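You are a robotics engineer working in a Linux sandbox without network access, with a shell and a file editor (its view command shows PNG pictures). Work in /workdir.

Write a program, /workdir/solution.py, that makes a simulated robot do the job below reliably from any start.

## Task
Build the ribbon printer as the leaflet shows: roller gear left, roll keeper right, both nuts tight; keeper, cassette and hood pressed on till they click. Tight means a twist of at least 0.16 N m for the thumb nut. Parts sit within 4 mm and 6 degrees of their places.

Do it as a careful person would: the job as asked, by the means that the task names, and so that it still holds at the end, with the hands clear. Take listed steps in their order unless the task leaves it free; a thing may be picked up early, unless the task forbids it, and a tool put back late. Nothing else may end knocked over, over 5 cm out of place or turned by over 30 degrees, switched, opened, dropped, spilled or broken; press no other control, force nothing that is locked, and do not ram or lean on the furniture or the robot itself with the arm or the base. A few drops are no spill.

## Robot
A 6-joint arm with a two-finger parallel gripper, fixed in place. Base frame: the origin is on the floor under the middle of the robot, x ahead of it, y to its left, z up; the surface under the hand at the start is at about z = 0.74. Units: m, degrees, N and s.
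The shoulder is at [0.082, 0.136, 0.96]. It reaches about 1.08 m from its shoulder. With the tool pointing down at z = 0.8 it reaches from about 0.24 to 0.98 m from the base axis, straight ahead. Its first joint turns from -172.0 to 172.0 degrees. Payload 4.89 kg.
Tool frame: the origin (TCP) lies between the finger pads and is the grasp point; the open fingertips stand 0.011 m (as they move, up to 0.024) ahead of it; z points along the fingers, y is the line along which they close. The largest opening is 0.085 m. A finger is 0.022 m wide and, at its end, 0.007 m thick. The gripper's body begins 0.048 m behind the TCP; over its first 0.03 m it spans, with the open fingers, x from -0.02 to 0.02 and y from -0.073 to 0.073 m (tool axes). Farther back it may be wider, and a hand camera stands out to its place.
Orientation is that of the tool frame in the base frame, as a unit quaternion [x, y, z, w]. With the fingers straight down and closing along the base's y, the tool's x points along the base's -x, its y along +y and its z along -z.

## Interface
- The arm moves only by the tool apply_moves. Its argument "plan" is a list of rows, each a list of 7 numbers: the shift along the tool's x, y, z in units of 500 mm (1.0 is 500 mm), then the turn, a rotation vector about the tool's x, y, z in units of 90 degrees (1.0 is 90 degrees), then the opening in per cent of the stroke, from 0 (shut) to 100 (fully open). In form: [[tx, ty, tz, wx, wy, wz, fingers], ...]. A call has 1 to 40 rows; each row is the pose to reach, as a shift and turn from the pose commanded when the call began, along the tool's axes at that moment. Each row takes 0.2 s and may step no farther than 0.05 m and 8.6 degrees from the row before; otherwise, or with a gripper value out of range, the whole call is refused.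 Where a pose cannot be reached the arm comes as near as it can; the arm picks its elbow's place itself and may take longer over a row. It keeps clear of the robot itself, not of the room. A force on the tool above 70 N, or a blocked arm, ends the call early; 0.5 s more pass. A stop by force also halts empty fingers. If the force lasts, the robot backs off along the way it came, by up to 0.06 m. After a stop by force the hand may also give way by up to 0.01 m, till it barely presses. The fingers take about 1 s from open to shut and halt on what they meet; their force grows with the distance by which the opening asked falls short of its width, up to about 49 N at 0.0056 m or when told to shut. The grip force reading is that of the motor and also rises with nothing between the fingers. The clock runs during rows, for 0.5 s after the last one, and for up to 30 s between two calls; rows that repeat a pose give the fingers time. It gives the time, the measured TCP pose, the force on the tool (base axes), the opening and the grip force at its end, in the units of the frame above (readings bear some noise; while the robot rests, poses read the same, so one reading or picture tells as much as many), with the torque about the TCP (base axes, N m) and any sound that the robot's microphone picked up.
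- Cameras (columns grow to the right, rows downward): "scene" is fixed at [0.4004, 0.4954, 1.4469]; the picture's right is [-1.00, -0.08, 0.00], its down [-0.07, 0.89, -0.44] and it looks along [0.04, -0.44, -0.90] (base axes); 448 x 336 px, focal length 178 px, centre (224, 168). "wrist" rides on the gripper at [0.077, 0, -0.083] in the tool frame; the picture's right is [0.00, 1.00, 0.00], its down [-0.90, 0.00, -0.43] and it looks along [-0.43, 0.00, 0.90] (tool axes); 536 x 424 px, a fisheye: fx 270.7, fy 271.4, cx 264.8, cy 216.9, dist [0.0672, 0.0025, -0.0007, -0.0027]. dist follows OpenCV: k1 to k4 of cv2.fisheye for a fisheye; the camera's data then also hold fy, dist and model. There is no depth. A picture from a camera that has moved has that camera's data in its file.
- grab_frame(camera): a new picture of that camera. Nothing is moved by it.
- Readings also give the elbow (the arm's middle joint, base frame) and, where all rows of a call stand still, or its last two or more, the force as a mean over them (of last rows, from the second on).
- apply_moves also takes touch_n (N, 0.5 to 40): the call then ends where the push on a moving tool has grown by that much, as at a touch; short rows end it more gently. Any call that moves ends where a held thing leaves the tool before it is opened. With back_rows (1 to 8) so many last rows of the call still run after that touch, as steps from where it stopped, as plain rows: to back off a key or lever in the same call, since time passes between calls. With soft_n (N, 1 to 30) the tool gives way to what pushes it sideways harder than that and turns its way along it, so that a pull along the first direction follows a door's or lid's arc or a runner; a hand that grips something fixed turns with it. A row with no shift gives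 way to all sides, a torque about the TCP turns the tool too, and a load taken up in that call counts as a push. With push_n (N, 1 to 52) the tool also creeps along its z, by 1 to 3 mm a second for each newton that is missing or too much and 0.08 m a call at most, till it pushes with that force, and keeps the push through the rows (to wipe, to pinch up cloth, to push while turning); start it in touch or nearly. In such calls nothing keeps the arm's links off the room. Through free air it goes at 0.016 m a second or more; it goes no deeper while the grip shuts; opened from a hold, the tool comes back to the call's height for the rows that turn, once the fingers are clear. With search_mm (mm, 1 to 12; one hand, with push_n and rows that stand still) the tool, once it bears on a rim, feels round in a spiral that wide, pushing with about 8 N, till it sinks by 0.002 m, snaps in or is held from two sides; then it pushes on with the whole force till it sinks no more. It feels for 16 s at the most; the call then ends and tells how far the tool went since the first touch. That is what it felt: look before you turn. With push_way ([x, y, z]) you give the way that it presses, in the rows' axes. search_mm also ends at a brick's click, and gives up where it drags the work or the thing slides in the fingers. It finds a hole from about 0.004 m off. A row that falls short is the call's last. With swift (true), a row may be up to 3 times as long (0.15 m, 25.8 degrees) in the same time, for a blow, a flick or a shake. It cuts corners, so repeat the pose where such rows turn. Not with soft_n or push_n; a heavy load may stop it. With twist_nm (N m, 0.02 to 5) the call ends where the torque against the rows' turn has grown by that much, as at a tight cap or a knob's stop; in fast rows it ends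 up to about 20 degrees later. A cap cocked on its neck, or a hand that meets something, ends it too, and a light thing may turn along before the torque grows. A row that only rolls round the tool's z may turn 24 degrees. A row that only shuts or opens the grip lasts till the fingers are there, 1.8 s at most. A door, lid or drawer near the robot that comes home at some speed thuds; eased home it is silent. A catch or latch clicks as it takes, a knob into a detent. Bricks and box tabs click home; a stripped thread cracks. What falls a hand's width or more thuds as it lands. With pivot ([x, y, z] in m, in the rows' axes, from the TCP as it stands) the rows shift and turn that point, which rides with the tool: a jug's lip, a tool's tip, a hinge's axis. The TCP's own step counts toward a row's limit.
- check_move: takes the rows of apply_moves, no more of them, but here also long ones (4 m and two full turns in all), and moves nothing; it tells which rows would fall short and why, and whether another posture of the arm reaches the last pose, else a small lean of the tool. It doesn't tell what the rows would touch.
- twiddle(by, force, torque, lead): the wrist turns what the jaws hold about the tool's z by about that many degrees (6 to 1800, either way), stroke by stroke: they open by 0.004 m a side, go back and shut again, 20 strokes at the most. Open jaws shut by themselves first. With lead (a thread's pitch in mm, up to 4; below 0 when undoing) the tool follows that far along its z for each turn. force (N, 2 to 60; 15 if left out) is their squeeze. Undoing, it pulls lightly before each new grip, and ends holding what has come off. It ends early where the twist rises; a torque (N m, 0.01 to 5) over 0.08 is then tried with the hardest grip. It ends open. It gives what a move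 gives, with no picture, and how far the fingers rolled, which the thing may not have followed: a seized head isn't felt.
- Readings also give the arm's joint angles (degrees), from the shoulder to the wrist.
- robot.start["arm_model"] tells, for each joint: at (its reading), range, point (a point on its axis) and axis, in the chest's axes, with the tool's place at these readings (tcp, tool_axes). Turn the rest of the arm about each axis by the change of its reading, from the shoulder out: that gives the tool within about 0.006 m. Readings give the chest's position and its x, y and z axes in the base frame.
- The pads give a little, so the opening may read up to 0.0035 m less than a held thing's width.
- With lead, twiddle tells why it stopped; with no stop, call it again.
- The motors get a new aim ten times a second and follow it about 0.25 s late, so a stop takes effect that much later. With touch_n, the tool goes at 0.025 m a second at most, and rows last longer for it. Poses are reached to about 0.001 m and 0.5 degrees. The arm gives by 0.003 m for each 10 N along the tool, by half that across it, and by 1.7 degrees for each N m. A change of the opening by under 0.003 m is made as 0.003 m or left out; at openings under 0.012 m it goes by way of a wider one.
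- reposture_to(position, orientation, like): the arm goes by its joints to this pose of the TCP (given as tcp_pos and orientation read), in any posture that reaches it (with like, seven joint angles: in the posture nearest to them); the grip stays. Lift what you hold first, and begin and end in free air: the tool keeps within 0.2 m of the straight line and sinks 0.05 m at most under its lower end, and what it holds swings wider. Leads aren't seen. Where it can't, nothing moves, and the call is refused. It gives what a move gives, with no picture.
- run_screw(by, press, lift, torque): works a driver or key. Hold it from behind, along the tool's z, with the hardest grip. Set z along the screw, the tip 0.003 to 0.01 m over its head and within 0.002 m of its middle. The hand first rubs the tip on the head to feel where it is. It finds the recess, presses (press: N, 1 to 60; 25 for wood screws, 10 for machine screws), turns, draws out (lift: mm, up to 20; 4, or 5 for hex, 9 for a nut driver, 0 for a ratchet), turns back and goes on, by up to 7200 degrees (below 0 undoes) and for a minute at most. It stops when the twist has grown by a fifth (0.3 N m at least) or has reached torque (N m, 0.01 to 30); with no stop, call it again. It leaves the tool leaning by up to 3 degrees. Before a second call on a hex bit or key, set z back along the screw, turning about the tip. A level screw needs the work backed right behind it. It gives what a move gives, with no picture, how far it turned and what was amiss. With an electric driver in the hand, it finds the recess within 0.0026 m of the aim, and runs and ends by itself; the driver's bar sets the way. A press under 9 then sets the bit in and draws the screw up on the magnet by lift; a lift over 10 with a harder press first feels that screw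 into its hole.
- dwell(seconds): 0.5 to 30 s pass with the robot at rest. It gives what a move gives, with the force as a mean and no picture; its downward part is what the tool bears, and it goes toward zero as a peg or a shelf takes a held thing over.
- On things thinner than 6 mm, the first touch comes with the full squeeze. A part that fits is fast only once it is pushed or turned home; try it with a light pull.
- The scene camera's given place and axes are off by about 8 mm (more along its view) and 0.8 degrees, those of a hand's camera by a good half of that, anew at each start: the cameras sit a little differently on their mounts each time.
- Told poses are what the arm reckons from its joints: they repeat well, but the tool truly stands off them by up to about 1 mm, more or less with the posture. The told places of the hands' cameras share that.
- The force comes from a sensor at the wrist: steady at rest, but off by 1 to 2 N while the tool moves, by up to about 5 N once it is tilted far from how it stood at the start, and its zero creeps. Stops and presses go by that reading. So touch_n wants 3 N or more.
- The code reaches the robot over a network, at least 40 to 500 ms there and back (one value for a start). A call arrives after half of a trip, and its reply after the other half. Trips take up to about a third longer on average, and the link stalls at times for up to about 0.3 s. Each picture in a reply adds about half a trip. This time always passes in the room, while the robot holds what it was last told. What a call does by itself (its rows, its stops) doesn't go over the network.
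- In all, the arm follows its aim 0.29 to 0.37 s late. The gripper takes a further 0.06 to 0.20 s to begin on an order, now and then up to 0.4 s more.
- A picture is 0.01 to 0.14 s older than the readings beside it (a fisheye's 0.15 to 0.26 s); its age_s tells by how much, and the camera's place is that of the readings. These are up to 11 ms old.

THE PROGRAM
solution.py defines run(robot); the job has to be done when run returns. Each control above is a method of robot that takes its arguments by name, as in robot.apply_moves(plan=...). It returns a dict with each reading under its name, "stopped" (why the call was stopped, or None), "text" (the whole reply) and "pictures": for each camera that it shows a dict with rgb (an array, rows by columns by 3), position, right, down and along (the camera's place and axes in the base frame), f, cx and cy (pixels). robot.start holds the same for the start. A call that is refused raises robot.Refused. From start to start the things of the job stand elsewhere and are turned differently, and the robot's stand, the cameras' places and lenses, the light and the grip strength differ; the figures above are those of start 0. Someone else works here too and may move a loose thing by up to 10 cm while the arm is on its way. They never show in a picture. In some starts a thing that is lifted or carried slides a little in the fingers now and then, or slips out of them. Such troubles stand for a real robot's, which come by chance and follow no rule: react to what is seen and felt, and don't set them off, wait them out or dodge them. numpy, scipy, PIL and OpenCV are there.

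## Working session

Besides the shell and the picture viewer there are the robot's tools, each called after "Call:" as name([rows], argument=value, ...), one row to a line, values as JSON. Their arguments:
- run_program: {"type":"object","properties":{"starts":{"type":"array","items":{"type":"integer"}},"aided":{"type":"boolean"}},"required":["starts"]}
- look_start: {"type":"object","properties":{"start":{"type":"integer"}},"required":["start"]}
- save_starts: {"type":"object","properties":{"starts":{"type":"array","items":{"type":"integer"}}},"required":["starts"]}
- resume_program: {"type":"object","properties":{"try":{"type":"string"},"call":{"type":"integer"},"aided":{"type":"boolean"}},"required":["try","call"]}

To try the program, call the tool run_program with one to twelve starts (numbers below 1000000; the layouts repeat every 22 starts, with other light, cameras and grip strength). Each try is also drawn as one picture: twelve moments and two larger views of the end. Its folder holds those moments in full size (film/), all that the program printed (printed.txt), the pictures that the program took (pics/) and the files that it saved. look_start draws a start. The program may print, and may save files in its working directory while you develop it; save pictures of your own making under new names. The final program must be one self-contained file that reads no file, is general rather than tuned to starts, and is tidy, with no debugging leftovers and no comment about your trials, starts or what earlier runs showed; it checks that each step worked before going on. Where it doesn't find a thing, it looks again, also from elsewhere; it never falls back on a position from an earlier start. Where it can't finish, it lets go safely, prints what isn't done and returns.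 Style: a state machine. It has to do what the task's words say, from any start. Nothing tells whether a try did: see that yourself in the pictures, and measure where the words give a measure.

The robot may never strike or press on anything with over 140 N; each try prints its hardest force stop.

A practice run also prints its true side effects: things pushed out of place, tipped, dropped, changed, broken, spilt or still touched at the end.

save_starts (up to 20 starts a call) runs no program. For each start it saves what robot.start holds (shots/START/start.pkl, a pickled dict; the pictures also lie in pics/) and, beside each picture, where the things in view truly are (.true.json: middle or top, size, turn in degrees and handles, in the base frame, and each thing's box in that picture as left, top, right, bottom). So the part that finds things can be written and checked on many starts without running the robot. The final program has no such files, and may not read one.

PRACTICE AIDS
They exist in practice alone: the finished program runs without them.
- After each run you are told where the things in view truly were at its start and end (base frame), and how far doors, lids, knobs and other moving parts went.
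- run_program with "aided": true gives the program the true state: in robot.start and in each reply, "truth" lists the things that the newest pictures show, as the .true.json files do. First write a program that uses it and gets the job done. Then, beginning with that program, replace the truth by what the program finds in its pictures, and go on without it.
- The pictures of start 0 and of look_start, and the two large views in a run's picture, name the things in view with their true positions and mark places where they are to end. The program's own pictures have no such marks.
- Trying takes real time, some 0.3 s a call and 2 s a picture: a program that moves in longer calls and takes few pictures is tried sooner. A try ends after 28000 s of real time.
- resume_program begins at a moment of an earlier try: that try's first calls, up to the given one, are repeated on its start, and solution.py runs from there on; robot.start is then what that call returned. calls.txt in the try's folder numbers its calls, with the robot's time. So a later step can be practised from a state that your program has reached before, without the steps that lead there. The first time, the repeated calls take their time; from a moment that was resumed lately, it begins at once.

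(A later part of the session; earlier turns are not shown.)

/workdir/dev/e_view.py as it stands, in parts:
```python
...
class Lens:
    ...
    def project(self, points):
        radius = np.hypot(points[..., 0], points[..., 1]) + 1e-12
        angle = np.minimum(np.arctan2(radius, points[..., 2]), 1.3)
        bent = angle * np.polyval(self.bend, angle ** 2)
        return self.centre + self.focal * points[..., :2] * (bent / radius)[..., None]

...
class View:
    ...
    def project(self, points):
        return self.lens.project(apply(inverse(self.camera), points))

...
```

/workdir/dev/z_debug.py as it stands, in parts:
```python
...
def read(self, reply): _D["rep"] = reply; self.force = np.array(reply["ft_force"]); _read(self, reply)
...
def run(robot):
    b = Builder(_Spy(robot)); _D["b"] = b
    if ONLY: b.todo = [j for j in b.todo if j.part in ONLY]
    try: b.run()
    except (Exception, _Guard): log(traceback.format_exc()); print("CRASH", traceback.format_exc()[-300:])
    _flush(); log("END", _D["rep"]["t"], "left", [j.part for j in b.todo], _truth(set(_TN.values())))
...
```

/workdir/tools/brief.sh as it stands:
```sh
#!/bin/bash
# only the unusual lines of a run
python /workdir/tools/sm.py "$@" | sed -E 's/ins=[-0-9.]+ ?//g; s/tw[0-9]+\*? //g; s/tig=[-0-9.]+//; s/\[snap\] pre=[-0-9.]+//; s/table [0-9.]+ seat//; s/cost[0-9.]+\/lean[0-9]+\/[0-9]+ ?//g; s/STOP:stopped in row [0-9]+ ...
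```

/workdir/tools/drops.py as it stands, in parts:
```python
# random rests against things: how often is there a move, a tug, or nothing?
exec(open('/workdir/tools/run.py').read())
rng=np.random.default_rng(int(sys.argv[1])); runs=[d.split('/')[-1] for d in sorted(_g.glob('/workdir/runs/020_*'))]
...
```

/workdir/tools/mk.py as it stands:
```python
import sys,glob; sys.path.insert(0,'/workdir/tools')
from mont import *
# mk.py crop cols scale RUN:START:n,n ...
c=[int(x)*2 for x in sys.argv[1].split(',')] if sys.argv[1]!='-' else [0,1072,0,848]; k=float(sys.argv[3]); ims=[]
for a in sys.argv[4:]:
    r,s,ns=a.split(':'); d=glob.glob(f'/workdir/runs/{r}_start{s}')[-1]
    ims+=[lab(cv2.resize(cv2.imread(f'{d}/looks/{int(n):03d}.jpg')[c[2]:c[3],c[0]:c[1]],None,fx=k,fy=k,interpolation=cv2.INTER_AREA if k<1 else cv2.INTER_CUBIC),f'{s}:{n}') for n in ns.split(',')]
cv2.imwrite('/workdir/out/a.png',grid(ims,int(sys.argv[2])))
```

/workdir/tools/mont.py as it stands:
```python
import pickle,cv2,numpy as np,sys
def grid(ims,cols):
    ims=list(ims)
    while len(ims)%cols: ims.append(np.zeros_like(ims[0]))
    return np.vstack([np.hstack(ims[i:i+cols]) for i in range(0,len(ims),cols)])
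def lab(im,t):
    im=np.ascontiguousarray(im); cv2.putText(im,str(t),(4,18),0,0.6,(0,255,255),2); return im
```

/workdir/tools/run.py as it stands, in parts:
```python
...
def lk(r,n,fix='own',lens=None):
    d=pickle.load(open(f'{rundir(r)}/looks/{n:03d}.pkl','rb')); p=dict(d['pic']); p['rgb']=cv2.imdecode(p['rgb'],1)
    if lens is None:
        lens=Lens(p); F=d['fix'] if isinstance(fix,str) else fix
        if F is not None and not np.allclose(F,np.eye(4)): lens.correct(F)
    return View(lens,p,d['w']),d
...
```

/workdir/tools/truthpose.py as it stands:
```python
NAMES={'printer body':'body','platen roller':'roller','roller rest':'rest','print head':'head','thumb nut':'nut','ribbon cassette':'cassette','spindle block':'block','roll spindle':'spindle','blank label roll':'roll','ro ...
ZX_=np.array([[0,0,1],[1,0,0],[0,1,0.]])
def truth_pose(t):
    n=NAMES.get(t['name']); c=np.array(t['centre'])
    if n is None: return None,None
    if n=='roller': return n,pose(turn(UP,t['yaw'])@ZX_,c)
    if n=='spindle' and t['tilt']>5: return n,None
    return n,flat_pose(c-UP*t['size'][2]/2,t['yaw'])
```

Call:
run_program(starts=[1004,411,412,413,414,415,416,417,418,419,420,421], aided=true)

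```text
start 1004: the program ran to its end; ended at 859 s after 196 calls; force stops 0; side effects: none; picture: runs/032_start1004/film.png
truly, at the start (base frame, m): printer body middle [0.319, -0.683, 0.774], turned 45.0 degrees; roll spindle middle [0.622, -0.483, 0.792], turned -2.0 degrees; blank label roll middle [0.665, -0.601, 0.764], turned 91.0 degrees; platen roller middle [0.399, -0.507, 0.759], turned -130.0 degrees; print head middle [0.222, -0.869, 0.745], turned -42.0 degrees; roll keeper middle [0.45, -0.566, 0.747], turned 52.0 degrees; ribbon cassette middle [0.217, -0.534, 0.756], turned -120.0 degrees; roll hood middle [0.135, -0.95, 0.764], turned -109.0 degrees; thumb nut middle [0.121, -0.722, 0.747], turned -26.0 degrees; thumb nut middle [-0.006, -0.702, 0.747], turned 53.0 degrees
truly, at the end (base frame, m): printer body middle [0.319, -0.682, 0.774], turned 46.0 degrees; roll spindle middle [0.285, -0.649, 0.784], turned 136.0 degrees; blank label roll middle [0.285, -0.649, 0.783], turned -45.0 degrees; platen roller middle [0.368, -0.73, 0.771], turned 46.0 degrees; print head middle [0.376, -0.738, 0.79], turned 46.0 degrees; roll keeper middle [0.307, -0.626, 0.784], turned -44.0 degrees; ribbon cassette middle [0.337, -0.701, 0.764], turned -135.0 degrees; roll hood middle [0.283, -0.647, 0.81], turned -134.0 degrees; thumb nut middle [0.415, -0.71, 0.803], turned -24.0 degrees; thumb nut middle [0.349, -0.777, 0.803], turned 67.0 degrees; spindle block middle [0.488, -0.658, 0.754], turned -135.0 degrees; roller rest middle [0.399, -0.507, 0.751], turned -130.0 degrees; leaflet middle [0.506, -0.886, 0.873], turned -140.0 degrees
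The printer is built.

start 411: the program ran to its end; ended at 842 s after 216 calls; force stops 0; side effects: none; picture: runs/032_start411/film.png
truly, at the start (base frame, m): printer body middle [0.557, 0.508, 0.774], turned 5.0 degrees; roll spindle middle [0.284, 0.715, 0.792], turned 41.0 degrees; blank label roll middle [0.331, 0.584, 0.764], turned -96.0 degrees; platen roller middle [0.408, 0.39, 0.759], turned 12.0 degrees; print head middle [0.59, 0.303, 0.745], turned -55.0 degrees; roll keeper middle [0.309, 0.491, 0.747], turned -142.0 degrees; ribbon cassette middle [0.89, 0.626, 0.756], turned 84.0 degrees; roll hood middle [0.714, 0.421, 0.764], turned 88.0 degrees; thumb nut middle [0.694, 0.527, 0.747], turned 97.0 degrees; thumb nut middle [0.842, 0.393, 0.747], turned 89.0 degrees; roller rest middle [0.408, 0.39, 0.751], turned 12.0 degrees; spindle block middle [0.42, 0.61, 0.754], turned 0.0 degrees
truly, at the end (base frame, m): printer body middle [0.557, 0.507, 0.774], turned 5.0 degrees; roll spindle middle [0.554, 0.555, 0.784], turned -85.0 degrees; blank label roll middle [0.554, 0.555, 0.783], turned -85.0 degrees; platen roller middle [0.563, 0.439, 0.771], turned 5.0 degrees; print head middle [0.563, 0.427, 0.79], turned 5.0 degrees; roll keeper middle [0.586, 0.558, 0.784], turned 95.0 degrees; ribbon cassette middle [0.559, 0.481, 0.764], turned -176.0 degrees; roll hood middle [0.552, 0.557, 0.81], turned 5.0 degrees; thumb nut middle [0.518, 0.415, 0.803], turned 86.0 degrees; thumb nut middle [0.611, 0.423, 0.803], turned 80.0 degrees; spindle block middle [0.42, 0.61, 0.754], turned 0.0 degrees; roller rest middle [0.408, 0.391, 0.751], turned 12.0 degrees; leaflet middle [0.565, 0.804, 0.873], turned 3.0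 degrees
The printer is built.

start 412: the program ran to its end; ended at 884 s after 235 calls; force stops 0; side effects: none; picture: runs/032_start412/film.png
truly, at the start (base frame, m): printer body middle [0.546, 0.592, 0.774], turned 25.0 degrees; roll spindle middle [0.293, 0.724, 0.76], turned 180.0 degrees; blank label roll middle [0.231, 0.801, 0.764], turned -41.0 degrees; platen roller middle [0.36, 0.454, 0.759], turned 0.0 degrees; print head middle [0.46, 0.391, 0.745], turned 0.0 degrees; roll keeper middle [0.212, 0.673, 0.747], turned 83.0 degrees; ribbon cassette middle [0.748, 0.565, 0.756], turned 12.0 degrees; roll hood middle [0.727, 0.684, 0.764], turned 172.0 degrees; thumb nut middle [0.675, 0.478, 0.747], turned -85.0 degrees; thumb nut middle [0.706, 0.334, 0.747], turned -5.0 degrees; roller rest middle [0.36, 0.455, 0.751], turned 0.0 degrees; spindle block middle [0.352, 0.59, 0.754], turned 30.0 degrees
truly, at the end (base frame, m): printer body middle [0.545, 0.591, 0.774], turned 25.0 degrees; roll spindle middle [0.524, 0.635, 0.784], turned 115.0 degrees; blank label roll middle [0.525, 0.635, 0.783], turned -65.0 degrees; platen roller middle [0.574, 0.528, 0.771], turned 25.0 degrees; print head middle [0.578, 0.518, 0.79], turned 25.0 degrees; roll keeper middle [0.554, 0.648, 0.784], turned 115.0 degrees; ribbon cassette middle [0.556, 0.567, 0.764], turned 24.0 degrees; roll hood middle [0.524, 0.637, 0.81], turned -155.0 degrees; thumb nut middle [0.539, 0.491, 0.803], turned -42.0 degrees; thumb nut middle [0.625, 0.531, 0.803], turned -15.0 degrees; spindle block middle [0.351, 0.59, 0.754], turned 30.0 degrees; leaflet middle [0.53, 0.873, 0.873], turned 0.0 degrees; roller rest middle [0.36, 0.455, 0.751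], turned 0.0 degrees; rubber band carton middle [0.86, 0.782, 0.753], turned -3.0 degrees; staple carton middle [0.81, 0.85, 0.755], turned -6.0 degrees
The printer is built.

start 413: the program ran to its end; ended at 863 s after 225 calls; force stops 0; side effects: none; picture: runs/032_start413/film.png
truly, at the start (base frame, m): printer body middle [0.571, 0.567, 0.774], turned -1.0 degrees; roll spindle middle [0.429, 0.437, 0.792], turned -25.0 degrees; blank label roll middle [0.303, 0.74, 0.764], turned -67.0 degrees; platen roller middle [0.421, 0.515, 0.759], turned 4.0 degrees; print head middle [0.562, 0.407, 0.745], turned -20.0 degrees; roll keeper middle [0.285, 0.527, 0.747], turned 141.0 degrees; ribbon cassette middle [0.759, 0.477, 0.756], turned -50.0 degrees; roll hood middle [0.755, 0.634, 0.764], turned 7.0 degrees; thumb nut middle [0.676, 0.472, 0.747], turned -102.0 degrees
truly, at the end (base frame, m): printer body middle [0.571, 0.568, 0.774], turned -1.0 degrees; roll spindle middle [0.571, 0.616, 0.784], turned -91.0 degrees; blank label roll middle [0.572, 0.616, 0.783], turned -91.0 degrees; platen roller middle [0.571, 0.498, 0.771], turned -1.0 degrees; print head middle [0.57, 0.487, 0.79], turned -1.0 degrees; roll keeper middle [0.603, 0.616, 0.784], turned 89.0 degrees; ribbon cassette middle [0.571, 0.542, 0.764], turned 0.0 degrees; roll hood middle [0.572, 0.618, 0.81], turned -1.0 degrees; thumb nut middle [0.617, 0.479, 0.803], turned -113.0 degrees; thumb nut middle [0.523, 0.48, 0.803], turned -123.0 degrees; spindle block middle [0.42, 0.61, 0.754], turned 0.0 degrees; roller rest middle [0.421, 0.515, 0.751], turned 4.0 degrees; leaflet middle [0.58, 0.823, 0.873], turned 0.0 degrees; staple carton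 middle [0.86, 0.8, 0.755], turned -6.0 degrees; rubber band carton middle [0.91, 0.732, 0.753], turned -3.0 degrees
The printer is built.

start 414: the program ran to its end; ended at 817 s after 206 calls; force stops 0; side effects: none; picture: runs/032_start414/film.png
truly, at the start (base frame, m): printer body middle [0.65, 0.254, 0.774], turned -157.0 degrees; roll spindle middle [0.447, 0.489, 0.796], turned 9.0 degrees; blank label roll middle [0.338, 0.606, 0.764], turned 157.0 degrees; platen roller middle [0.452, 0.3, 0.759], turned 20.0 degrees; print head middle [0.579, 0.464, 0.745], turned 135.0 degrees; roll keeper middle [0.31, 0.426, 0.747], turned -92.0 degrees; ribbon cassette middle [0.927, 0.427, 0.756], turned 36.0 degrees; roll hood middle [0.8, 0.488, 0.764], turned -155.0 degrees; thumb nut middle [0.827, 0.336, 0.747], turned 56.0 degrees; thumb nut middle [0.836, 0.144, 0.747], turned -176.0 degrees; roller rest middle [0.452, 0.3, 0.751], turned 20.0 degrees; spindle block middle [0.447, 0.489, 0.754], turned 9.0 degrees
truly, at the end (base frame, m): printer body middle [0.646, 0.254, 0.774], turned -157.0 degrees; roll spindle middle [0.667, 0.21, 0.784], turned -67.0 degrees; blank label roll middle [0.667, 0.21, 0.783], turned 113.0 degrees; platen roller middle [0.621, 0.317, 0.771], turned -157.0 degrees; print head middle [0.615, 0.328, 0.79], turned -157.0 degrees; roll keeper middle [0.637, 0.198, 0.784], turned -67.0 degrees; ribbon cassette middle [0.636, 0.278, 0.764], turned -157.0 degrees; roll hood middle [0.666, 0.207, 0.81], turned -157.0 degrees; thumb nut middle [0.655, 0.353, 0.803], turned 53.0 degrees; thumb nut middle [0.569, 0.316, 0.803], turned -164.0 degrees; roller rest middle [0.452, 0.3, 0.751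], turned 19.0 degrees; spindle block middle [0.447, 0.489, 0.754], turned 9.0 degrees
The printer is built.

start 415: the program ran to its end; ended at 916 s after 212 calls; force stops 0; side effects: none; picture: runs/032_start415/film.png
truly, at the start (base frame, m): printer body middle [0.647, -0.148, 0.774], turned -101.0 degrees; roll spindle middle [0.445, -0.074, 0.792], turned 71.0 degrees; blank label roll middle [0.855, 0.142, 0.764], turned -94.0 degrees; platen roller middle [0.645, 0.044, 0.759], turned -112.0 degrees; print head middle [0.472, -0.452, 0.745], turned 92.0 degrees; roll keeper middle [0.624, 0.201, 0.747], turned 48.0 degrees; ribbon cassette middle [0.773, -0.467, 0.756], turned -92.0 degrees; roll hood middle [0.691, -0.319, 0.764], turned -19.0 degrees; thumb nut middle [0.462, -0.252, 0.747], turned 139.0 degrees; thumb nut middle [0.564, -0.4, 0.747], turned -109.0 degrees; receipt wad middle [0.572, -0.59, 0.746], turned -92.0 degrees
truly, at the end (base frame, m): printer body middle [0.647, -0.147, 0.774], turned -101.0 degrees; roll spindle middle [0.694, -0.157, 0.784], turned -11.0 degrees; blank label roll middle [0.694, -0.158, 0.783], turned 169.0 degrees; platen roller middle [0.579, -0.134, 0.771], turned -101.0 degrees; print head middle [0.568, -0.132, 0.79], turned -101.0 degrees; roll keeper middle [0.688, -0.189, 0.784], turned -11.0 degrees; ribbon cassette middle [0.621, -0.142, 0.764], turned -101.0 degrees; roll hood middle [0.696, -0.157, 0.81], turned -101.0 degrees; thumb nut middle [0.57, -0.084, 0.803], turned 144.0 degrees; thumb nut middle [0.551, -0.176, 0.803], turned -126.0 degrees; roller rest middle [0.646, 0.043, 0.751], turned -112.0 degrees; spindle block middle [0.76, 0.03, 0.754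], turned -90.0 degrees; leaflet middle [0.933, -0.119, 0.873], turned -92.0 degrees; rubber band carton middle [0.882, -0.46, 0.753], turned -93.0 degrees; staple carton middle [0.95, -0.41, 0.755], turned -96.0 degrees
The printer is built.

start 416: the program ran to its end; ended at 800 s after 208 calls; force stops 0; side effects: none; picture: runs/032_start416/film.png
truly, at the start (base frame, m): printer body middle [0.519, 0.6, 0.774], turned 2.0 degrees; roll spindle middle [0.537, 0.371, 0.792], turned -170.0 degrees; blank label roll middle [0.233, 0.673, 0.764], turned -122.0 degrees; platen roller middle [0.311, 0.53, 0.759], turned -9.0 degrees; print head middle [0.656, 0.526, 0.745], turned 1.0 degrees; roll keeper middle [0.207, 0.538, 0.747], turned -1.0 degrees; ribbon cassette middle [0.672, 0.675, 0.756], turned 135.0 degrees; roll hood middle [0.827, 0.369, 0.764], turned -99.0 degrees; thumb nut middle [0.607, 0.398, 0.747], turned -154.0 degrees; thumb nut middle [0.821, 0.611, 0.747], turned -17.0 degrees; roller rest middle [0.311, 0.53, 0.751], turned -9.0 degrees; spindle block middle [0.37, 0.66, 0.754], turned 0.0 degrees
truly, at the end (base frame, m): printer body middle [0.518, 0.6, 0.774], turned 1.0 degrees; roll spindle middle [0.516, 0.648, 0.784], turned -88.0 degrees; blank label roll middle [0.517, 0.648, 0.783], turned -88.0 degrees; platen roller middle [0.519, 0.531, 0.771], turned 2.0 degrees; print head middle [0.52, 0.52, 0.79], turned 1.0 degrees; roll keeper middle [0.549, 0.649, 0.784], turned -88.0 degrees; ribbon cassette middle [0.519, 0.574, 0.764], turned -179.0 degrees; roll hood middle [0.517, 0.65, 0.81], turned -179.0 degrees; thumb nut middle [0.473, 0.511, 0.803], turned -156.0 degrees; thumb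 nut middle [0.567, 0.513, 0.803], turned 61.0 degrees; spindle block middle [0.37, 0.66, 0.754], turned 0.0 degrees; leaflet middle [0.541, 0.837, 0.873], turned 2.0 degrees; roller rest middle [0.311, 0.53, 0.751], turned -9.0 degrees; staple carton middle [0.81, 0.85, 0.755], turned -6.0 degrees; rubber band carton middle [0.86, 0.782, 0.753], turned -3.0 degrees
The printer is built.

start 417: the program ran to its end; ended at 774 s after 202 calls; force stops 0; side effects: none; picture: runs/032_start417/film.png
truly, at the start (base frame, m): printer body middle [0.578, 0.565, 0.774], turned 16.0 degrees; roll spindle middle [0.335, 0.595, 0.792], turned -79.0 degrees; blank label roll middle [0.276, 0.739, 0.764], turned -137.0 degrees; platen roller middle [0.415, 0.507, 0.759], turned -16.0 degrees; print head middle [0.74, 0.433, 0.745], turned -3.0 degrees; roll keeper middle [0.304, 0.372, 0.747], turned 120.0 degrees; ribbon cassette middle [0.517, 0.383, 0.756], turned -178.0 degrees; roll hood middle [0.782, 0.528, 0.764], turned 177.0 degrees; thumb nut middle [0.707, 0.323, 0.747], turned -152.0 degrees; thumb nut middle [0.784, 0.255, 0.747], turned -21.0 degrees
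truly, at the end (base frame, m): printer body middle [0.578, 0.562, 0.774], turned 14.0 degrees; roll spindle middle [0.567, 0.61, 0.784], turned -76.0 degrees; blank label roll middle [0.567, 0.61, 0.783], turned 104.0 degrees; platen roller middle [0.594, 0.495, 0.771], turned 14.0 degrees; print head middle [0.597, 0.484, 0.79], turned 14.0 degrees; roll keeper middle [0.598, 0.617, 0.784], turned 104.0 degrees; ribbon cassette middle [0.585, 0.537, 0.764], turned -165.0 degrees; roll hood middle [0.566, 0.611, 0.81], turned -166.0 degrees; thumb nut middle [0.554, 0.466, 0.803], turned -155.0 degrees; thumb nut middle [0.645, 0.488, 0.803], turned -26.0 degrees; spindle block middle [0.419, 0.61, 0.754], turned 0.0 degrees; roller rest middle [0.415, 0.507, 0.751], turned -15.0 degrees; leaflet middle [0.554, 0.81, 0.873], turned 3.0 degrees; staple carton middle [0.86, 0.8, 0.755], turned -6.0 degrees; rubber band carton middle [0.91, 0.732, 0.753], turned -3.0 degrees
The printer is built.

start 418: the program ran to its end; ended at 979 s after 244 calls; force stops 0; side effects: none; picture: runs/032_start418/film.png
truly, at the start (base frame, m): printer body middle [0.805, 0.257, 0.774], turned -47.0 degrees; roll spindle middle [0.592, 0.354, 0.76], turned 136.0 degrees; blank label roll middle [0.684, 0.552, 0.764], turned -153.0 degrees; platen roller middle [0.594, 0.274, 0.759], turned -69.0 degrees; print head middle [0.66, 0.14, 0.745], turned -100.0 degrees; roll keeper middle [0.56, 0.495, 0.747], turned -99.0 degrees; ribbon cassette middle [0.687, 0.316, 0.756], turned 73.0 degrees; roll hood middle [0.981, 0.115, 0.764], turned -87.0 degrees; thumb nut middle [0.822, 0.053, 0.747], turned -63.0 degrees; thumb nut middle [0.719, -0.046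, 0.747], turned -93.0 degrees; roller rest middle [0.595, 0.274, 0.751], turned -69.0 degrees
truly, at the end (base frame, m): printer body middle [0.804, 0.257, 0.774], turned -47.0 degrees; roll spindle middle [0.839, 0.29, 0.784], turned -137.0 degrees; blank label roll middle [0.84, 0.29, 0.783], turned 42.0 degrees; platen roller middle [0.753, 0.211, 0.771], turned -47.0 degrees; print head middle [0.745, 0.203, 0.79], turned -47.0 degrees; roll keeper middle [0.861, 0.266, 0.784], turned -137.0 degrees; ribbon cassette middle [0.785, 0.24, 0.764], turned 132.0 degrees; roll hood middle [0.841, 0.291, 0.81], turned -48.0 degrees; thumb nut middle [0.771, 0.163, 0.803], turned -87.0 degrees; thumb nut middle [0.708, 0.232, 0.803], turned -72.0 degrees; spindle block middle [0.728, 0.417, 0.754], turned -45.0 degrees; roller rest middle [0.595, 0.274, 0.751], turned -69.0 degrees; leaflet middle [0.993, 0.455, 0.873], turned -45.0 degrees; staple carton middle [1.174, 0.24, 0.755], turned -51.0 degrees; rubber band carton middle [1.161, 0.157, 0.753], turned -48.0 degrees
The printer is built.

start 419: the program ran to its end; ended at 1511 s after 392 calls; force stops 0; side effects: none; picture: runs/032_start419/film.png
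truly, at the start (base frame, m): printer body middle [0.487, 0.653, 0.774], turned 9.0 degrees; roll spindle middle [0.295, 0.474, 0.792], turned 135.0 degrees; blank label roll middle [0.175, 0.783, 0.764], turned -39.0 degrees; platen roller middle [0.338, 0.595, 0.759], turned 23.0 degrees; print head middle [0.628, 0.461, 0.745], turned 142.0 degrees; roll keeper middle [0.203, 0.617, 0.747], turned 125.0 degrees; ribbon cassette middle [0.397, 0.486, 0.756], turned 17.0 degrees; roll hood middle [0.694, 0.63, 0.764], turned 153.0 degrees; thumb nut middle [0.76, 0.465, 0.747], turned -164.0 degrees; thumb nut middle [0.764, 0.516, 0.747], turned -41.0 degrees; roller rest middle [0.337, 0.595, 0.751], turned 23.0 degrees; spindle block middle [0.32, 0.71, 0.754], turned 0.0 degrees
truly, at the end (base frame, m): printer body middle [0.487, 0.653, 0.774], turned 9.0 degrees; roll spindle middle [0.32, 0.709, 0.796], turned 153.0 degrees; blank label roll middle [0.175, 0.783, 0.764], turned -39.0 degrees; print head middle [0.498, 0.575, 0.79], turned 9.0 degrees; roll keeper middle [0.203, 0.617, 0.747], turned 125.0 degrees; ribbon cassette middle [0.51, 0.464, 0.756], turned -49.0 degrees; roll hood middle [0.694, 0.63, 0.764], turned 153.0 degrees; thumb nut middle [0.454, 0.559, 0.803], turned -180.0 degrees; thumb nut middle [0.547, 0.574, 0.803], turned -45.0 degrees; roller rest middle [0.337, 0.596, 0.751], turned 23.0 degrees; spindle block middle [0.32, 0.71, 0.754], turned 0.0 degrees; leaflet middle [0.47, 0.905, 0.873], turned 3.0 degrees
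Not done: cassette on body, roll on spindle, keeper on spindle, reel on body, hood on body

start 420: the program ran to its end; ended at 977 s after 242 calls; force stops 0; side effects: none; picture: runs/032_start420/film.png
truly, at the start (base frame, m): printer body middle [0.508, 0.478, 0.774], turned 9.0 degrees; roll spindle middle [0.549, 0.667, 0.792], turned 107.0 degrees; blank label roll middle [0.2, 0.67, 0.764], turned -54.0 degrees; platen roller middle [0.32, 0.489, 0.759], turned -29.0 degrees; print head middle [0.843, 0.665, 0.745], turned -61.0 degrees; roll keeper middle [0.2, 0.509, 0.747], turned 90.0 degrees; ribbon cassette middle [0.648, 0.332, 0.756], turned -100.0 degrees; roll hood middle [0.675, 0.628, 0.764], turned -78.0 degrees; thumb nut middle [0.722, 0.396, 0.747], turned 55.0 degrees; thumb nut middle [0.852, 0.527, 0.747], turned -91.0 degrees; roller rest middle [0.32, 0.489, 0.751], turned -29.0 degrees; spindle block middle [0.37, 0.66, 0.754], turned 0.0 degrees
truly, at the end (base frame, m): printer body middle [0.508, 0.478, 0.774], turned 8.0 degrees; roll spindle middle [0.501, 0.526, 0.784], turned 99.0 degrees; blank label roll middle [0.502, 0.527, 0.783], turned -82.0 degrees; platen roller middle [0.517, 0.41, 0.771], turned 8.0 degrees; print head middle [0.52, 0.399, 0.79], turned 9.0 degrees; roll keeper middle [0.533, 0.531, 0.784], turned 99.0 degrees; ribbon cassette middle [0.511, 0.453, 0.764], turned 8.0 degrees; roll hood middle [0.5, 0.528, 0.81], turned -172.0 degrees; thumb nut middle [0.474, 0.384, 0.803], turned 28.0 degrees; thumb nut middle [0.567, 0.398, 0.803], turned 14.0 degrees; roller rest middle [0.32, 0.489, 0.751], turned -29.0 degrees; spindle block middle [0.37, 0.66, 0.754],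 turned 0.0 degrees; leaflet middle [0.53, 0.874, 0.873], turned 0.0 degrees
The printer is built.

start 421: the program ran to its end; ended at 933 s after 229 calls; force stops 0; side effects: none; picture: runs/032_start421/film.png
truly, at the start (base frame, m): printer body middle [0.629, -0.074, 0.774], turned 84.0 degrees; roll spindle middle [0.878, 0.073, 0.77], turned -82.0 degrees; blank label roll middle [0.892, 0.223, 0.764], turned -178.0 degrees; platen roller middle [0.638, 0.078, 0.759], turned -111.0 degrees; print head middle [0.484, -0.234, 0.745], turned -132.0 degrees; roll keeper middle [0.685, 0.25, 0.747], turned 107.0 degrees; ribbon cassette middle [0.823, -0.405, 0.756], turned 166.0 degrees; roll hood middle [0.803, -0.224, 0.764], turned -89.0 degrees; thumb nut middle [0.651, -0.225, 0.747], turned 56.0 degrees; thumb nut middle [0.821, -0.324, 0.747], turned 161.0 degrees; receipt wad middle [0.622, -0.54, 0.746], turned -92.0 degrees; roller rest middle [0.638, 0.077, 0.751], turned -111.0 degrees; receipt wad middle [0.707, -0.54, 0.746], turned -91.0 degrees
truly, at the end (base frame, m): printer body middle [0.629, -0.074, 0.774], turned 84.0 degrees; roll spindle middle [0.659, -0.095, 0.806], turned -8.0 degrees; blank label roll middle [0.659, -0.095, 0.806], turned 178.0 degrees; platen roller middle [0.698, -0.081, 0.771], turned 84.0 degrees; print head middle [0.709, -0.083, 0.79], turned 84.0 degrees; roll keeper middle [0.661, -0.063, 0.807], turned 171.0 degrees; ribbon cassette middle [0.655, -0.076, 0.764], turned -96.0 degrees; roll hood middle [0.579, -0.068, 0.81], turned -96.0 degrees; thumb nut middle [0.722, -0.036, 0.803], turned 50.0 degrees; thumb nut middle [0.712, -0.13, 0.803], turned 154.0 degrees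; roller rest middle [0.638, 0.077, 0.751], turned -111.0 degrees; spindle block middle [0.759, 0.092, 0.754], turned -85.0 degrees; leaflet middle [1.015, -0.083, 0.873], turned -89.0 degrees
The printer is built.
The last picture doesn't show the cassette well.
```

```bash
cd /workdir; tools/brief.sh 032; awk '/^plan reel/{p=1} p' runs/032_start421/log.txt | cut -c1-210 | head -70
```

```text
== 032_start411
   spindle {sweep 4 cassette=0.44}  [73.8 -0.5 -75.2] {ex 9 True up[0.00 0.00 1.00] z16 flat 0.83 free 0.00}  
   cassette /fetchup1.0 G[44]2.2mm/0.5 <set_down> 
== 032_start412
   spindle {sweep 2 cassette=0.46}  [78.7 -3.7 -83.4] {ex 8 True up[-0.10 0.95 -0.29] z19 flat 0.65 free 0.00} /fitup-0.3 <set_down> {search spindle 12} {ex 17 True up[-0.07 0.95 -0.29] z20 flat 0.80 free 0.81} {found 17} cpu-plan37 cpu-align21 
== 032_start413
   spindle {sweep 2}  [79.1 0.2 -83.6] {ex 8 True up[-0.05 0.95 -0.31] z20 flat 0.66 free 0.00} G[12]5.7mm/0.6 cpu-align17 
   cassette SPIRAL 
   roll G[50]15.0mm/0.1 
   hood the held thing left the tool {DROP 68} <recover> {search hood 68} {ex 73 True up[0.00 0.00 1.00] z24 flat 0.77 free 0.78} {found 73} cpu-plan33 
== 032_start414
   spindle {sweep 4 cassette=0.42}  [78.0 -0.9 -85.8] {ex 9 True up[0.00 0.00 1.00] z16 flat 0.82 free 0.00} 
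   cassette /fitup1.0 <set_down> SPIRAL  ver[45]:body=0.48/4.0mm
   hood rea[66]:hood=0.77/4.2mm  tic[73]:head=0.61/4.4mm
== 032_start415
   spindle {sweep 6 cassette=0.48 spindle=0.00}  [79.3 -1.2 -80.2] {search spindle 10} {sweep 1} {ex 14 True up[0.00 -0.00 1.00] z50 flat 0.86 free 0.86} {found 14} cpu-take_stock31 
== 032_start416
   spindle {sweep 3}  [73.3 4.7 -85.5]  
   cassette SPIRAL 
   hood rea[69]:hood=0.82/3.2mm 
== 032_start417
   spindle {sweep 2}  [73.3 2.9 -83.8]  
   nut 2 rea[34]:nut 2=0.00/0.0mm 
   cassette SPIRAL 
== 032_start418
   spindle {sweep 2}  [79.3 -7.5 -84.4] {ex 8 True up[0.05 0.95 -0.29] z20 flat 0.53 free 0.00} ali[12]:block=0.00/0.0mm <find_guide> ali[14]:block=0.00/0.0mm ali[15]:block=0.00/0.0mm ali[16]:block=0.00/0.0mm 
   head the held thing left the tool {!! 25 the head didn't come up} <recover> {search head 25} {ex 30 True up[0.00 0.00 1.00] z5 flat 0.60 free 0.60} {found 30} cpu-plan56 
   nut 1 the held thing left the tool {DROP 39} <recover> {search nut 1 39} {ex 44 True up[0.00 0.00 1.00] z7 flat 0.67 free 0.66} {found 44} 
   roll G[65]14.9mm/0.1 
   hood rea[81]:hood=0.71/4.9mm 
== 032_start419
   spindle {sweep 2}  [79.2 -0.6 -81.7]  
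   nut 1 rea[28]:nut 1=0.77/5.3mm 
   cassette the held thing left the tool {DROP 45} <give_up> <put_aside> <set_down> G[142]LOST2.8mm/0.7
   END 1510.9 left ['cassette', 'roll', 'keeper', 'reel', 'hood']
== 032_start420
   spindle {sweep 3}  [80.2 -1.8 -84.5]  
   head /fetchup1.0 rea[22]:head=0.59/3.4mm G[24]0.5mm/3.2 <set_down> the held thing left the tool {DROP 28} <recover> {search head 28} {ex 33 True up[0.00 0.00 1.00] z5 flat 0.68 free 0.68} {found 33} cpu-plan53 
   cassette G[57]4.6mm/2.2 
== 032_start421
   spindle {sweep 5 cassette=0.48}  [74.7 -0.8 -81.0] {ex 11 True up[0.00 1.00 0.05] z31 flat 0.68 free 0.00} /fitup-0.3 <set_down> {search spindle 15} {ex 20 True up[0.10 0.95 -0.29] z20 flat 0.79 free 0.79} {found 20} cpu-plan36 ver[26]:block=0.25/0.8mm
   hood the held thing left the tool {DROP 75} <recover> rea[76]:hood=0.78/3.7mm  tic[82]:cassette=0.09/5.8mm
== 032_start1004
   spindle {sweep 2}  [75.2 -5.1 -79.9]  
   roller rea[15]:roller=0.68/3.4mm 
plan reel
     cost 8.1 lean 45/45 fit up0.0 open 78 final True
reach reel
   855s apply 13  d [-43.2 3.3 -43.9] z98.0 w78.0/0   
   look 70
     fit reel 0.52 [0.43 0.22 0.00][-0.0 -0.0 0.0]
take reel
   856s apply 2  d [11.6 -0.4 -10.5] z87.5 w78.0/0   
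   859s apply 9 {'touch_n': 6} d [24.0 -1.8 -25.1] z62.4 F [-1.9 1.3 -0.7] M [-0.13 -0.27 -0.05] w78.0/0   
   861s apply 1  d [-0.1 0.0 0.0] z62.4 w54.0/34   
   look 71
     fit reel 0.45 [-0.31 -0.03 -0.00][-0.0 -0.0 1.2]
   863s apply 7  d [0.0 -0.5 34.0] z96.6 w54.0/34   
   look 72
     grasp True [0.81 0.08 0.62] [-0.0 -0.8 0.0]
carry reel
   872s apply 32  d [-168.3 -154.1 -9.5] z86.8 w54.0/35   
align reel
   look 73
     grasp True [-0.85 -0.13 0.90] [-0.1 0.2 0.1]
     fit body 0.55 [0.22 0.24 0.00][0.0 0.0 0.1]
   877s apply 4  d [-0.7 0.9 -8.9] z78.1 w54.0/35   
   look 74
     grasp True [0.00 0.00 0.00] [0.0 0.0 0.0]
     fit body 0.52 [0.04 -0.05 0.00][0.0 0.0 -0.0]
     cpu 7
insert reel
   884s apply 11 {'touch_n': 5} d [-0.2 -0.5 -27.0] z50.6 F [-1.7 0.8 1.6] M [-0.09 -0.15 0.19] w54.0/35   
     above seat -1.7
release reel
   885s apply 1  d [0.1 0.1 -0.9] z49.7 w62.1/0   
   887s apply 5  d [2.7 25.3 24.9] z74.6 w62.1/0   
verify reel
   look 75
     fit body 0.49 [-0.27 0.17 0.00][0.0 0.0 -0.1]
     fit reel 0.42 [-0.23 0.86 0.50][0.1 0.2 -0.0]
     TRUTH spindle [1 47 44] yaw -90 tilt 90; roll [1 48 43] yaw -90 tilt 90; keeper [33 48 44] yaw 90 tilt 90
tick_off reel
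plan hood
     cost 0.9 lean 0/0 fit up1.0 open 38 final True
reach hood
   891s apply 35  d [84.6 -46.4 50.7] z125.4 F [0.7 1.0 -0.1] M [-0.15 0.07 -0.01] w36.3/0 stopped in row 14: the held thing left the tool  
     NOTE !! 75 the arm was stopped on its way (stopped in row 14: the held thing left the tool; the commanded pose is now the measured one)
recover hood
   893s apply 6  d [5.2 19.1 35.3] z160.7 w36.3/0   
plan hood
     cost 0.9 lean 0/0 fit up1.0 open 38 final True
reach hood
   898s apply 22  d [126.7 -158.0 -50.9] z109.8 w36.3/0   
   look 76
     fit hood 0.78 [-3.02 -2.09 0.00][0.0 0.0 0.0]
take hood
   900s apply 2  d [2.1 -3.5 -14.4] z95.4 w36.3/0   
   902s apply 9 {'touch_n': 6} d [-0.9 0.9 -35.0] z60.4 F [0.7 0.4 -0.9] M [-0.06 0.12 0.05] w36.3/0   
   905s apply 1  d [0.0 0.1 0.1] z60.5 w14.1/41   
   look 77
     fit hood 0.75 [-0.26 0.83 0.00][0.0 0.0 -0.1]
   906s apply 4  d [0.1 -0.1 15.1] z75.9 w14.1/40   
   look 78
     grasp True [-0.00 -0.03 0.01] [-0.1 -0.0 -0.0]
carry hood
   912s apply 21  d [-222.6 155.7 75.9] z151.5 w14.1/42   
align hood
   look 79
     grasp True [0.12 0.08 -0.32] [-0.2 0.1 0.0]
     fit body 0.66 [-0.01 -0.54 0.00][0.0 0.0 0.0]
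   915s apply 5  d [-0.1 -0.6 -11.8] z139.7 w14.1/41   
   look 80
     grasp True [0.00 0.00 0.00] [0.0 0.0 0.0]
     fit body 0.62 [-0.27 0.15 0.00][0.0 0.0 0.0]
```

```bash
cd /workdir; awk '/^plan cassette/{p=1} p' runs/032_start419/log.txt | cut -c1-170 | sed -n '1,75p'; grep -c "^plan cassette" runs/032_start419/log.txt
```

```text
plan cassette
     cost 1.8 lean 0/0 fit up1.0 open 79 final True
reach cassette
   619s apply 14  d [-150.5 -87.5 -35.7] z84.1 w79.2/0   
   look 43
     fit cassette 0.73 [0.90 -0.03 0.00][0.0 0.0 -0.2]
take cassette
   621s apply 2  d [-0.3 0.0 -15.6] z68.8 w79.2/0   
   624s apply 9 {'touch_n': 6} d [0.9 -0.8 -34.1] z34.7 F [-0.6 0.0 -0.6] M [0.00 -0.07 0.05] w79.2/0   
   626s apply 1  d [-0.1 0.0 0.4] z35.1 w55.9/49   
   look 44
     fit cassette 0.54 [-0.44 0.35 0.00][0.0 0.0 -0.1]
   628s apply 4  d [0.0 0.0 14.3] z49.2 w55.9/49   
   look 45
     grasp True [0.06 -0.00 -0.01] [-0.0 0.0 0.0]
carry cassette
   633s apply 19  d [79.3 116.3 72.8] z122.1 F [-1.2 -0.9 -0.8] M [0.15 -0.19 0.03] w47.3/0 stopped in row 11: the held thing left the tool  
     NOTE !! 45 the arm was stopped on its way (stopped in row 11: the held thing left the tool; the commanded pose is now the measured one)
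recover cassette
   634s apply 3  d [0.1 0.1 0.1] z122.2 w47.3/0   
   636s apply 1  d [0.0 0.0 0.0] z122.2 w57.1/0   
   638s apply 6  d [-0.1 -0.3 40.3] z162.5 w57.1/0   
plan cassette
     NOTE search cassette 45
   641s apply 10  d [0.1 1.9 57.0] z219.5 w70.3/0   
   look 46
   645s apply 16  d [-0.9 -0.2 0.6] z220.1 w70.3/0   
   look 47
   655s apply 17  d [21.0 75.1 -79.1] z140.7 w70.3/0   
   look 48
   660s apply 16  d [-0.5 -0.2 -0.5] z140.1 w70.3/0   
   look 49
   668s apply 29  d [0.1 -0.2 0.0] z140.0 w70.3/0   
   look 50
     NOTE ex 50 True up[0.05 -0.12 -0.99] z27 flat 0.06 free 0.80
     NOTE found 50
     cost 3.6 lean 0/0 tug up-1.0 open 47 final False
     cpu 172
reach cassette
   703s apply 18  d [0.6 -1.6 -34.4] z105.8 w47.3/0   
   look 51
     fit cassette 0.71 [-0.26 -0.24 0.02][-0.0 0.0 0.2]
tug cassette
   705s apply 2  d [-0.5 0.8 -14.2] z91.8 w47.3/0   
   708s apply 10 {'touch_n': 6} d [-0.1 -0.1 -35.9] z55.9 F [-0.8 0.5 -0.7] M [-0.09 -0.10 0.02] w47.3/0   
   710s apply 1  d [0.0 0.0 0.3] z56.2 w32.9/58   
   714s apply 17 {'touch_n': 15} d [-0.4 0.0 79.3] z135.5 F [-0.5 0.6 -1.2] M [-0.08 -0.07 0.02] w32.9/58   
   722s apply 38 {'touch_n': 15} d [114.0 -146.4 1.3] z136.8 F [-0.6 0.7 -0.6] M [-0.09 -0.08 0.01] w32.9/58   
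   730s apply 40 {'touch_n': 4} d [0.5 -0.4 -89.0] z47.8 F [-0.6 0.0 0.4] M [0.08 -0.14 0.03] w32.9/58 stopped in row 33: TOUCH  
   731s apply 1  d [-0.1 -0.1 0.1] z47.9 w47.3/0   
   734s apply 7  d [-0.5 0.1 49.8] z97.7 w47.3/0   
plan cassette
     NOTE search cassette 51
   736s apply 9  d [1.9 -0.1 122.7] z220.4 w70.1/0   
   look 52
   741s apply 16  d [-0.1 -0.2 -0.3] z219.8 w70.1/0   
   look 53
     fit cassette 0.54 [0.18 -0.12 0.02][-0.0 0.1 0.6]
   752s apply 17  d [-0.7 -0.1 -85.1] z134.7 w70.1/0   
   look 54
   758s apply 16  d [0.7 -0.2 -1.6] z133.6 w70.1/0   
   look 55
   765s apply 29  d [-0.1 -0.2 0.3] z133.5 w70.1/0   
   look 56
     NOTE ex 56 True up[-0.00 0.02 -1.00] z16 flat 0.49 free 0.82
     NOTE found 56
     cost 12.4 lean 56/35 turn up0.0 open 79 final False
     cpu 106
reach cassette
   804s apply 37  d [33.4 -36.3 -82.6] z51.2 w79.2/0   
   look 57
     fit cassette 0.86 [-0.30 -0.43 -0.01][0.0 -0.0 0.3]
take cassette
   806s apply 2  d [-8.7 9.3 -9.1] z41.8 w79.2/0   
   809s apply 9 {'touch_n': 6} d [-19.2 21.6 -18.9] z22.9 F [3.8 2.1 -0.2] M [-0.23 0.33 0.56] w79.2/0   
12
```

```bash
cd /workdir; awk '/^plan cassette/{p=1} p' runs/032_start419/log.txt | grep "NOTE ex\|cost\|grasp\|NOTE !!\|^give\|^put_\|^find" | cut -c1-120 | sed -n '5,80p' | paste -sd' ' | sed 's/  */ /g; s/cost/\ncost/g; s/NOTE //g'; python tools/mk.py 90,450,30,330 4 0.75 032:419:57,58,59,60,65,66,68,69
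```

```text
 
cost 3.6 lean 0/0 tug up-1.0 open 47 final False ex 56 True up[-0.00 0.02 -1.00] z16 flat 0.49 free 0.82 
cost 12.4 lean 56/35 turn up0.0 open 79 final False grasp True [-0.17 -0.11 0.17] [0.1 -0.1 0.1] grasp True [0.71 0.26 -0.98] [-0.1 1.3 -0.0] ex 65 True up[-0.00 0.01 -1.00] z16 flat 0.70 free 0.78 
cost 14.4 lean 35/55 turn up0.0 open 56 final False grasp True [-0.17 -0.23 0.17] [0.0 0.0 0.0] grasp True [-0.40 0.22 0.95] [0.2 -0.8 -0.4] ex 74 True up[1.00 0.00 0.01] z28 flat 0.62 free 0.82 
cost 3.2 lean 0/0 turn up0.0 open 56 final False grasp True [0.08 0.06 -0.07] [0.1 0.2 0.0] grasp True [0.83 0.07 -0.63] [-0.1 -1.8 -0.1] ex 83 True up[1.00 0.00 0.01] z29 flat 0.59 free 0.62 
cost 10.6 lean 45/45 turn up1.0 open 56 final False grasp True [0.04 -0.12 -0.07] [-0.1 0.0 0.0] grasp True [0.15 0.03 -0.70] [-0.0 -0.6 0.0] 
cost 2.0 lean 0/0 fit up1.0 open 79 final True grasp True [0.01 -0.13 0.14] [-0.0 -0.9 -0.0] grasp False [0.35 0.02 0.24] [0.1 0.4 0.1] !! 91 the cassette doesn't show well in the fingers grasp False [-0.02 0.12 -0.01] [-0.1 0.1 -0.1] grasp False [0.00 -0.05 0.01] [-0.0 -0.0 0.0] !! 93 the cassette doesn't show well in the fingers grasp False [-0.09 -0.01 0.08] [0.0 -0.0 0.0] put_aside cassette grasp True [-0.18 0.16 -0.02] [-0.1 -0.6 -0.0] 
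cost 1.7 lean 0/0 fit up1.0 open 79 final True grasp True [-0.17 0.03 0.31] [-0.0 0.1 0.1] grasp False [0.41 0.11 -0.13] [-0.3 1.0 0.0] !! 99 the cassette doesn't show well in the fingers grasp False [0.02 0.15 -0.05] [0.1 0.1 -0.2] grasp False [0.10 0.00 -0.09] [-0.0 -0.0 0.2] !! 101 the cassette doesn't show well in the fingers grasp False [-0.07 -0.02 0.09] [-0.1 -0.1 -0.0] grasp False [-0.13 -0.16 0.13] [-0.0 0.1 0.0] !! 103 the cassette doesn't show well in the fingers grasp False [0.08 0.04 -0.09] [0.0 -0.0 0.1] put_aside cassette grasp True [-0.32 -0.16 0.07] [0.2 -0.9 -0.1] 
cost 1.7 lean 0/0 fit up1.0 open 79 final True grasp True [-0.06 0.03 0.15] [0.2 0.1 0.0] grasp False [0.58 0.24 1.43] [-0.1 1.2 0.3] !! 109 the cassette doesn't show well in the fingers grasp False [0.60 -0.11 -0.59] [0.2 0.5 -0.1] grasp False [-0.06 0.04 0.06] [-0.1 -0.0 -0.1] !! 111 the cassette doesn't show well in the fingers grasp False [0.10 0.04 -0.08] [0.1 0.0 0.2] grasp False [-0.02 0.03 -0.00] [0.0 -0.0 0.1] !! 113 the cassette doesn't show well in the fingers grasp False [0.04 -0.10 -0.03] [-0.1 0.1 -0.2] put_aside cassette grasp True [-0.75 -0.07 0.43] [0.1 -1.3 -0.0] ex 120 True up[0.00 0.01 -1.00] z16 flat 0.34 free 0.81 
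cost 12.0 lean 36/55 turn up0.0 open 79 final False grasp True [-0.05 0.02 0.04] [0.1 -0.1 0.0] grasp True [-2.44 -0.45 3.82] [-0.1 5.0 0.0] ex 129 True up[0.02 0.01 -1.00] z15 flat 0.56 free 0.75 
cost 11.6 lean 54/35 turn up0.0 open 79 final False grasp True [-1.29 -0.48 3.47] [0.4 6.2 0.3] grasp True [2.18 1.25 -3.84] [-0.1 0.1 0.1] ex 138 True up[-0.02 -0.01 -1.00] z16 flat 0.70 free 0.79 
cost 11.6 lean 54/35 turn up0.0 open 79 final False grasp True [-1.53 0.82 3.88] [0.8 6.4 0.6] !! 141 the arm was stopped on its way (stopped in row 21: the held thing left the tool; the commanded pose is give_up cassette put_aside cassette grasp False [1.68 0.11 -2.19] [-0.1 0.7 0.1]
```

View /workdir/out/a.png

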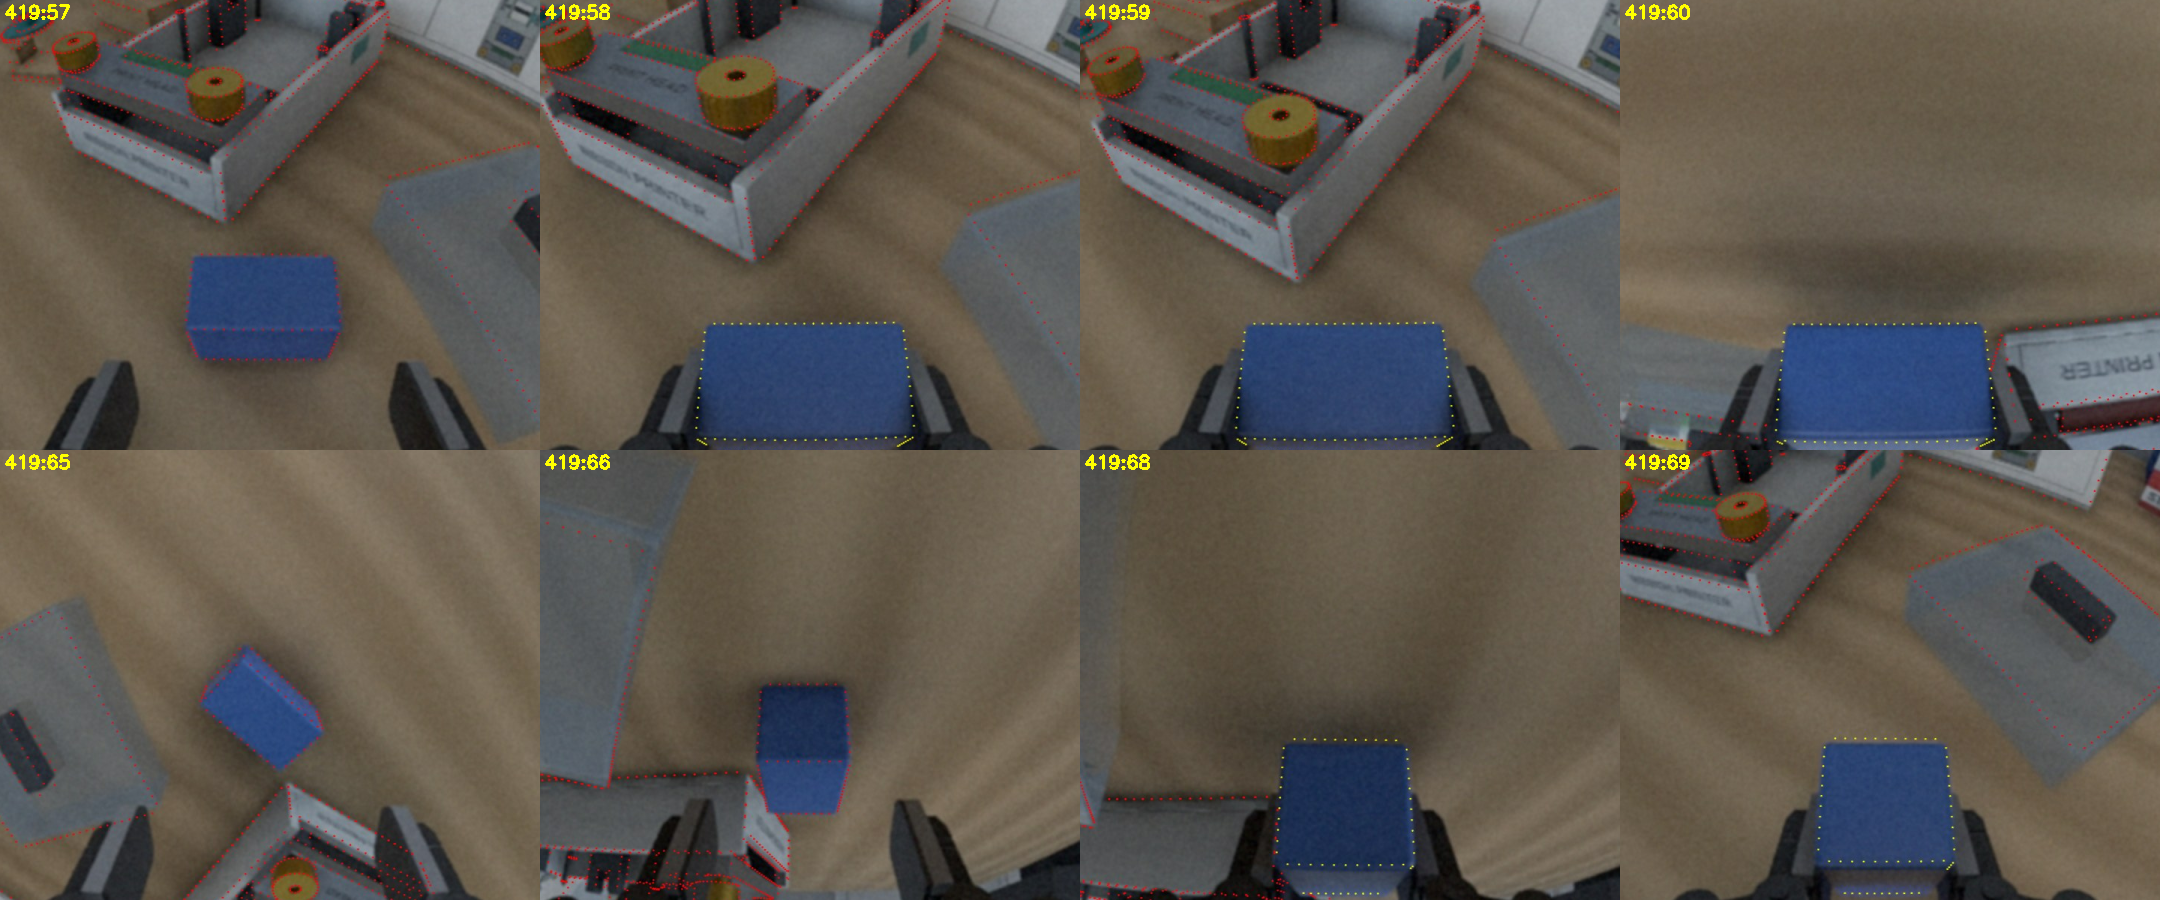

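```bash
cd /workdir; cat > /tmp/a.py <<'E'
exec(open('/workdir/tools/run.py').read())
ims=[]
for n in (48,54,55,56,61,63,64,65,72,73,74,81,83,88,90,91,118,120,127,129,136):
    v,d=lk('032_start419',n); t=[x for x in d['truth'] if x['name']=='ribbon cassette'][0]
    c=v.project(np.array(t['centre'])); x,y=int(np.clip(c[0]-75,0,386)),int(np.clip(c[1]-75,0,274))
    im=np.clip(255*(np.maximum(v.rgb,0)/160.)**0.8,0,255).astype(np.uint8)[y:y+150,x:x+150,::-1]; im=cv2.resize(im,None,fx=2,fy=2,interpolation=cv2.INTER_CUBIC)
    cv2.putText(im,f"{n} tilt {t['tilt']} yaw {t['yaw']:.0f}",(4,20),0,0.65,(0,255,255),2); ims.append(im)
cv2.imwrite('/workdir/out/a.png',np.vstack([np.hstack(ims[i:i+7]) for i in range(0,21,7)]))
E
python /tmp/a.py
```

```text
Traceback (most recent call last):
  File "/tmp/a.py", line 4, in <module>
    v,d=lk('032_start419',n); t=[x for x in d['truth'] if x['name']=='ribbon cassette'][0]
                                ~~~~~~~~~~~~~~~~~~~~~~~~~~~~~~~~~~~~~~~~~~~~~~~~~~~~~~~^^^
IndexError: list index out of range
```

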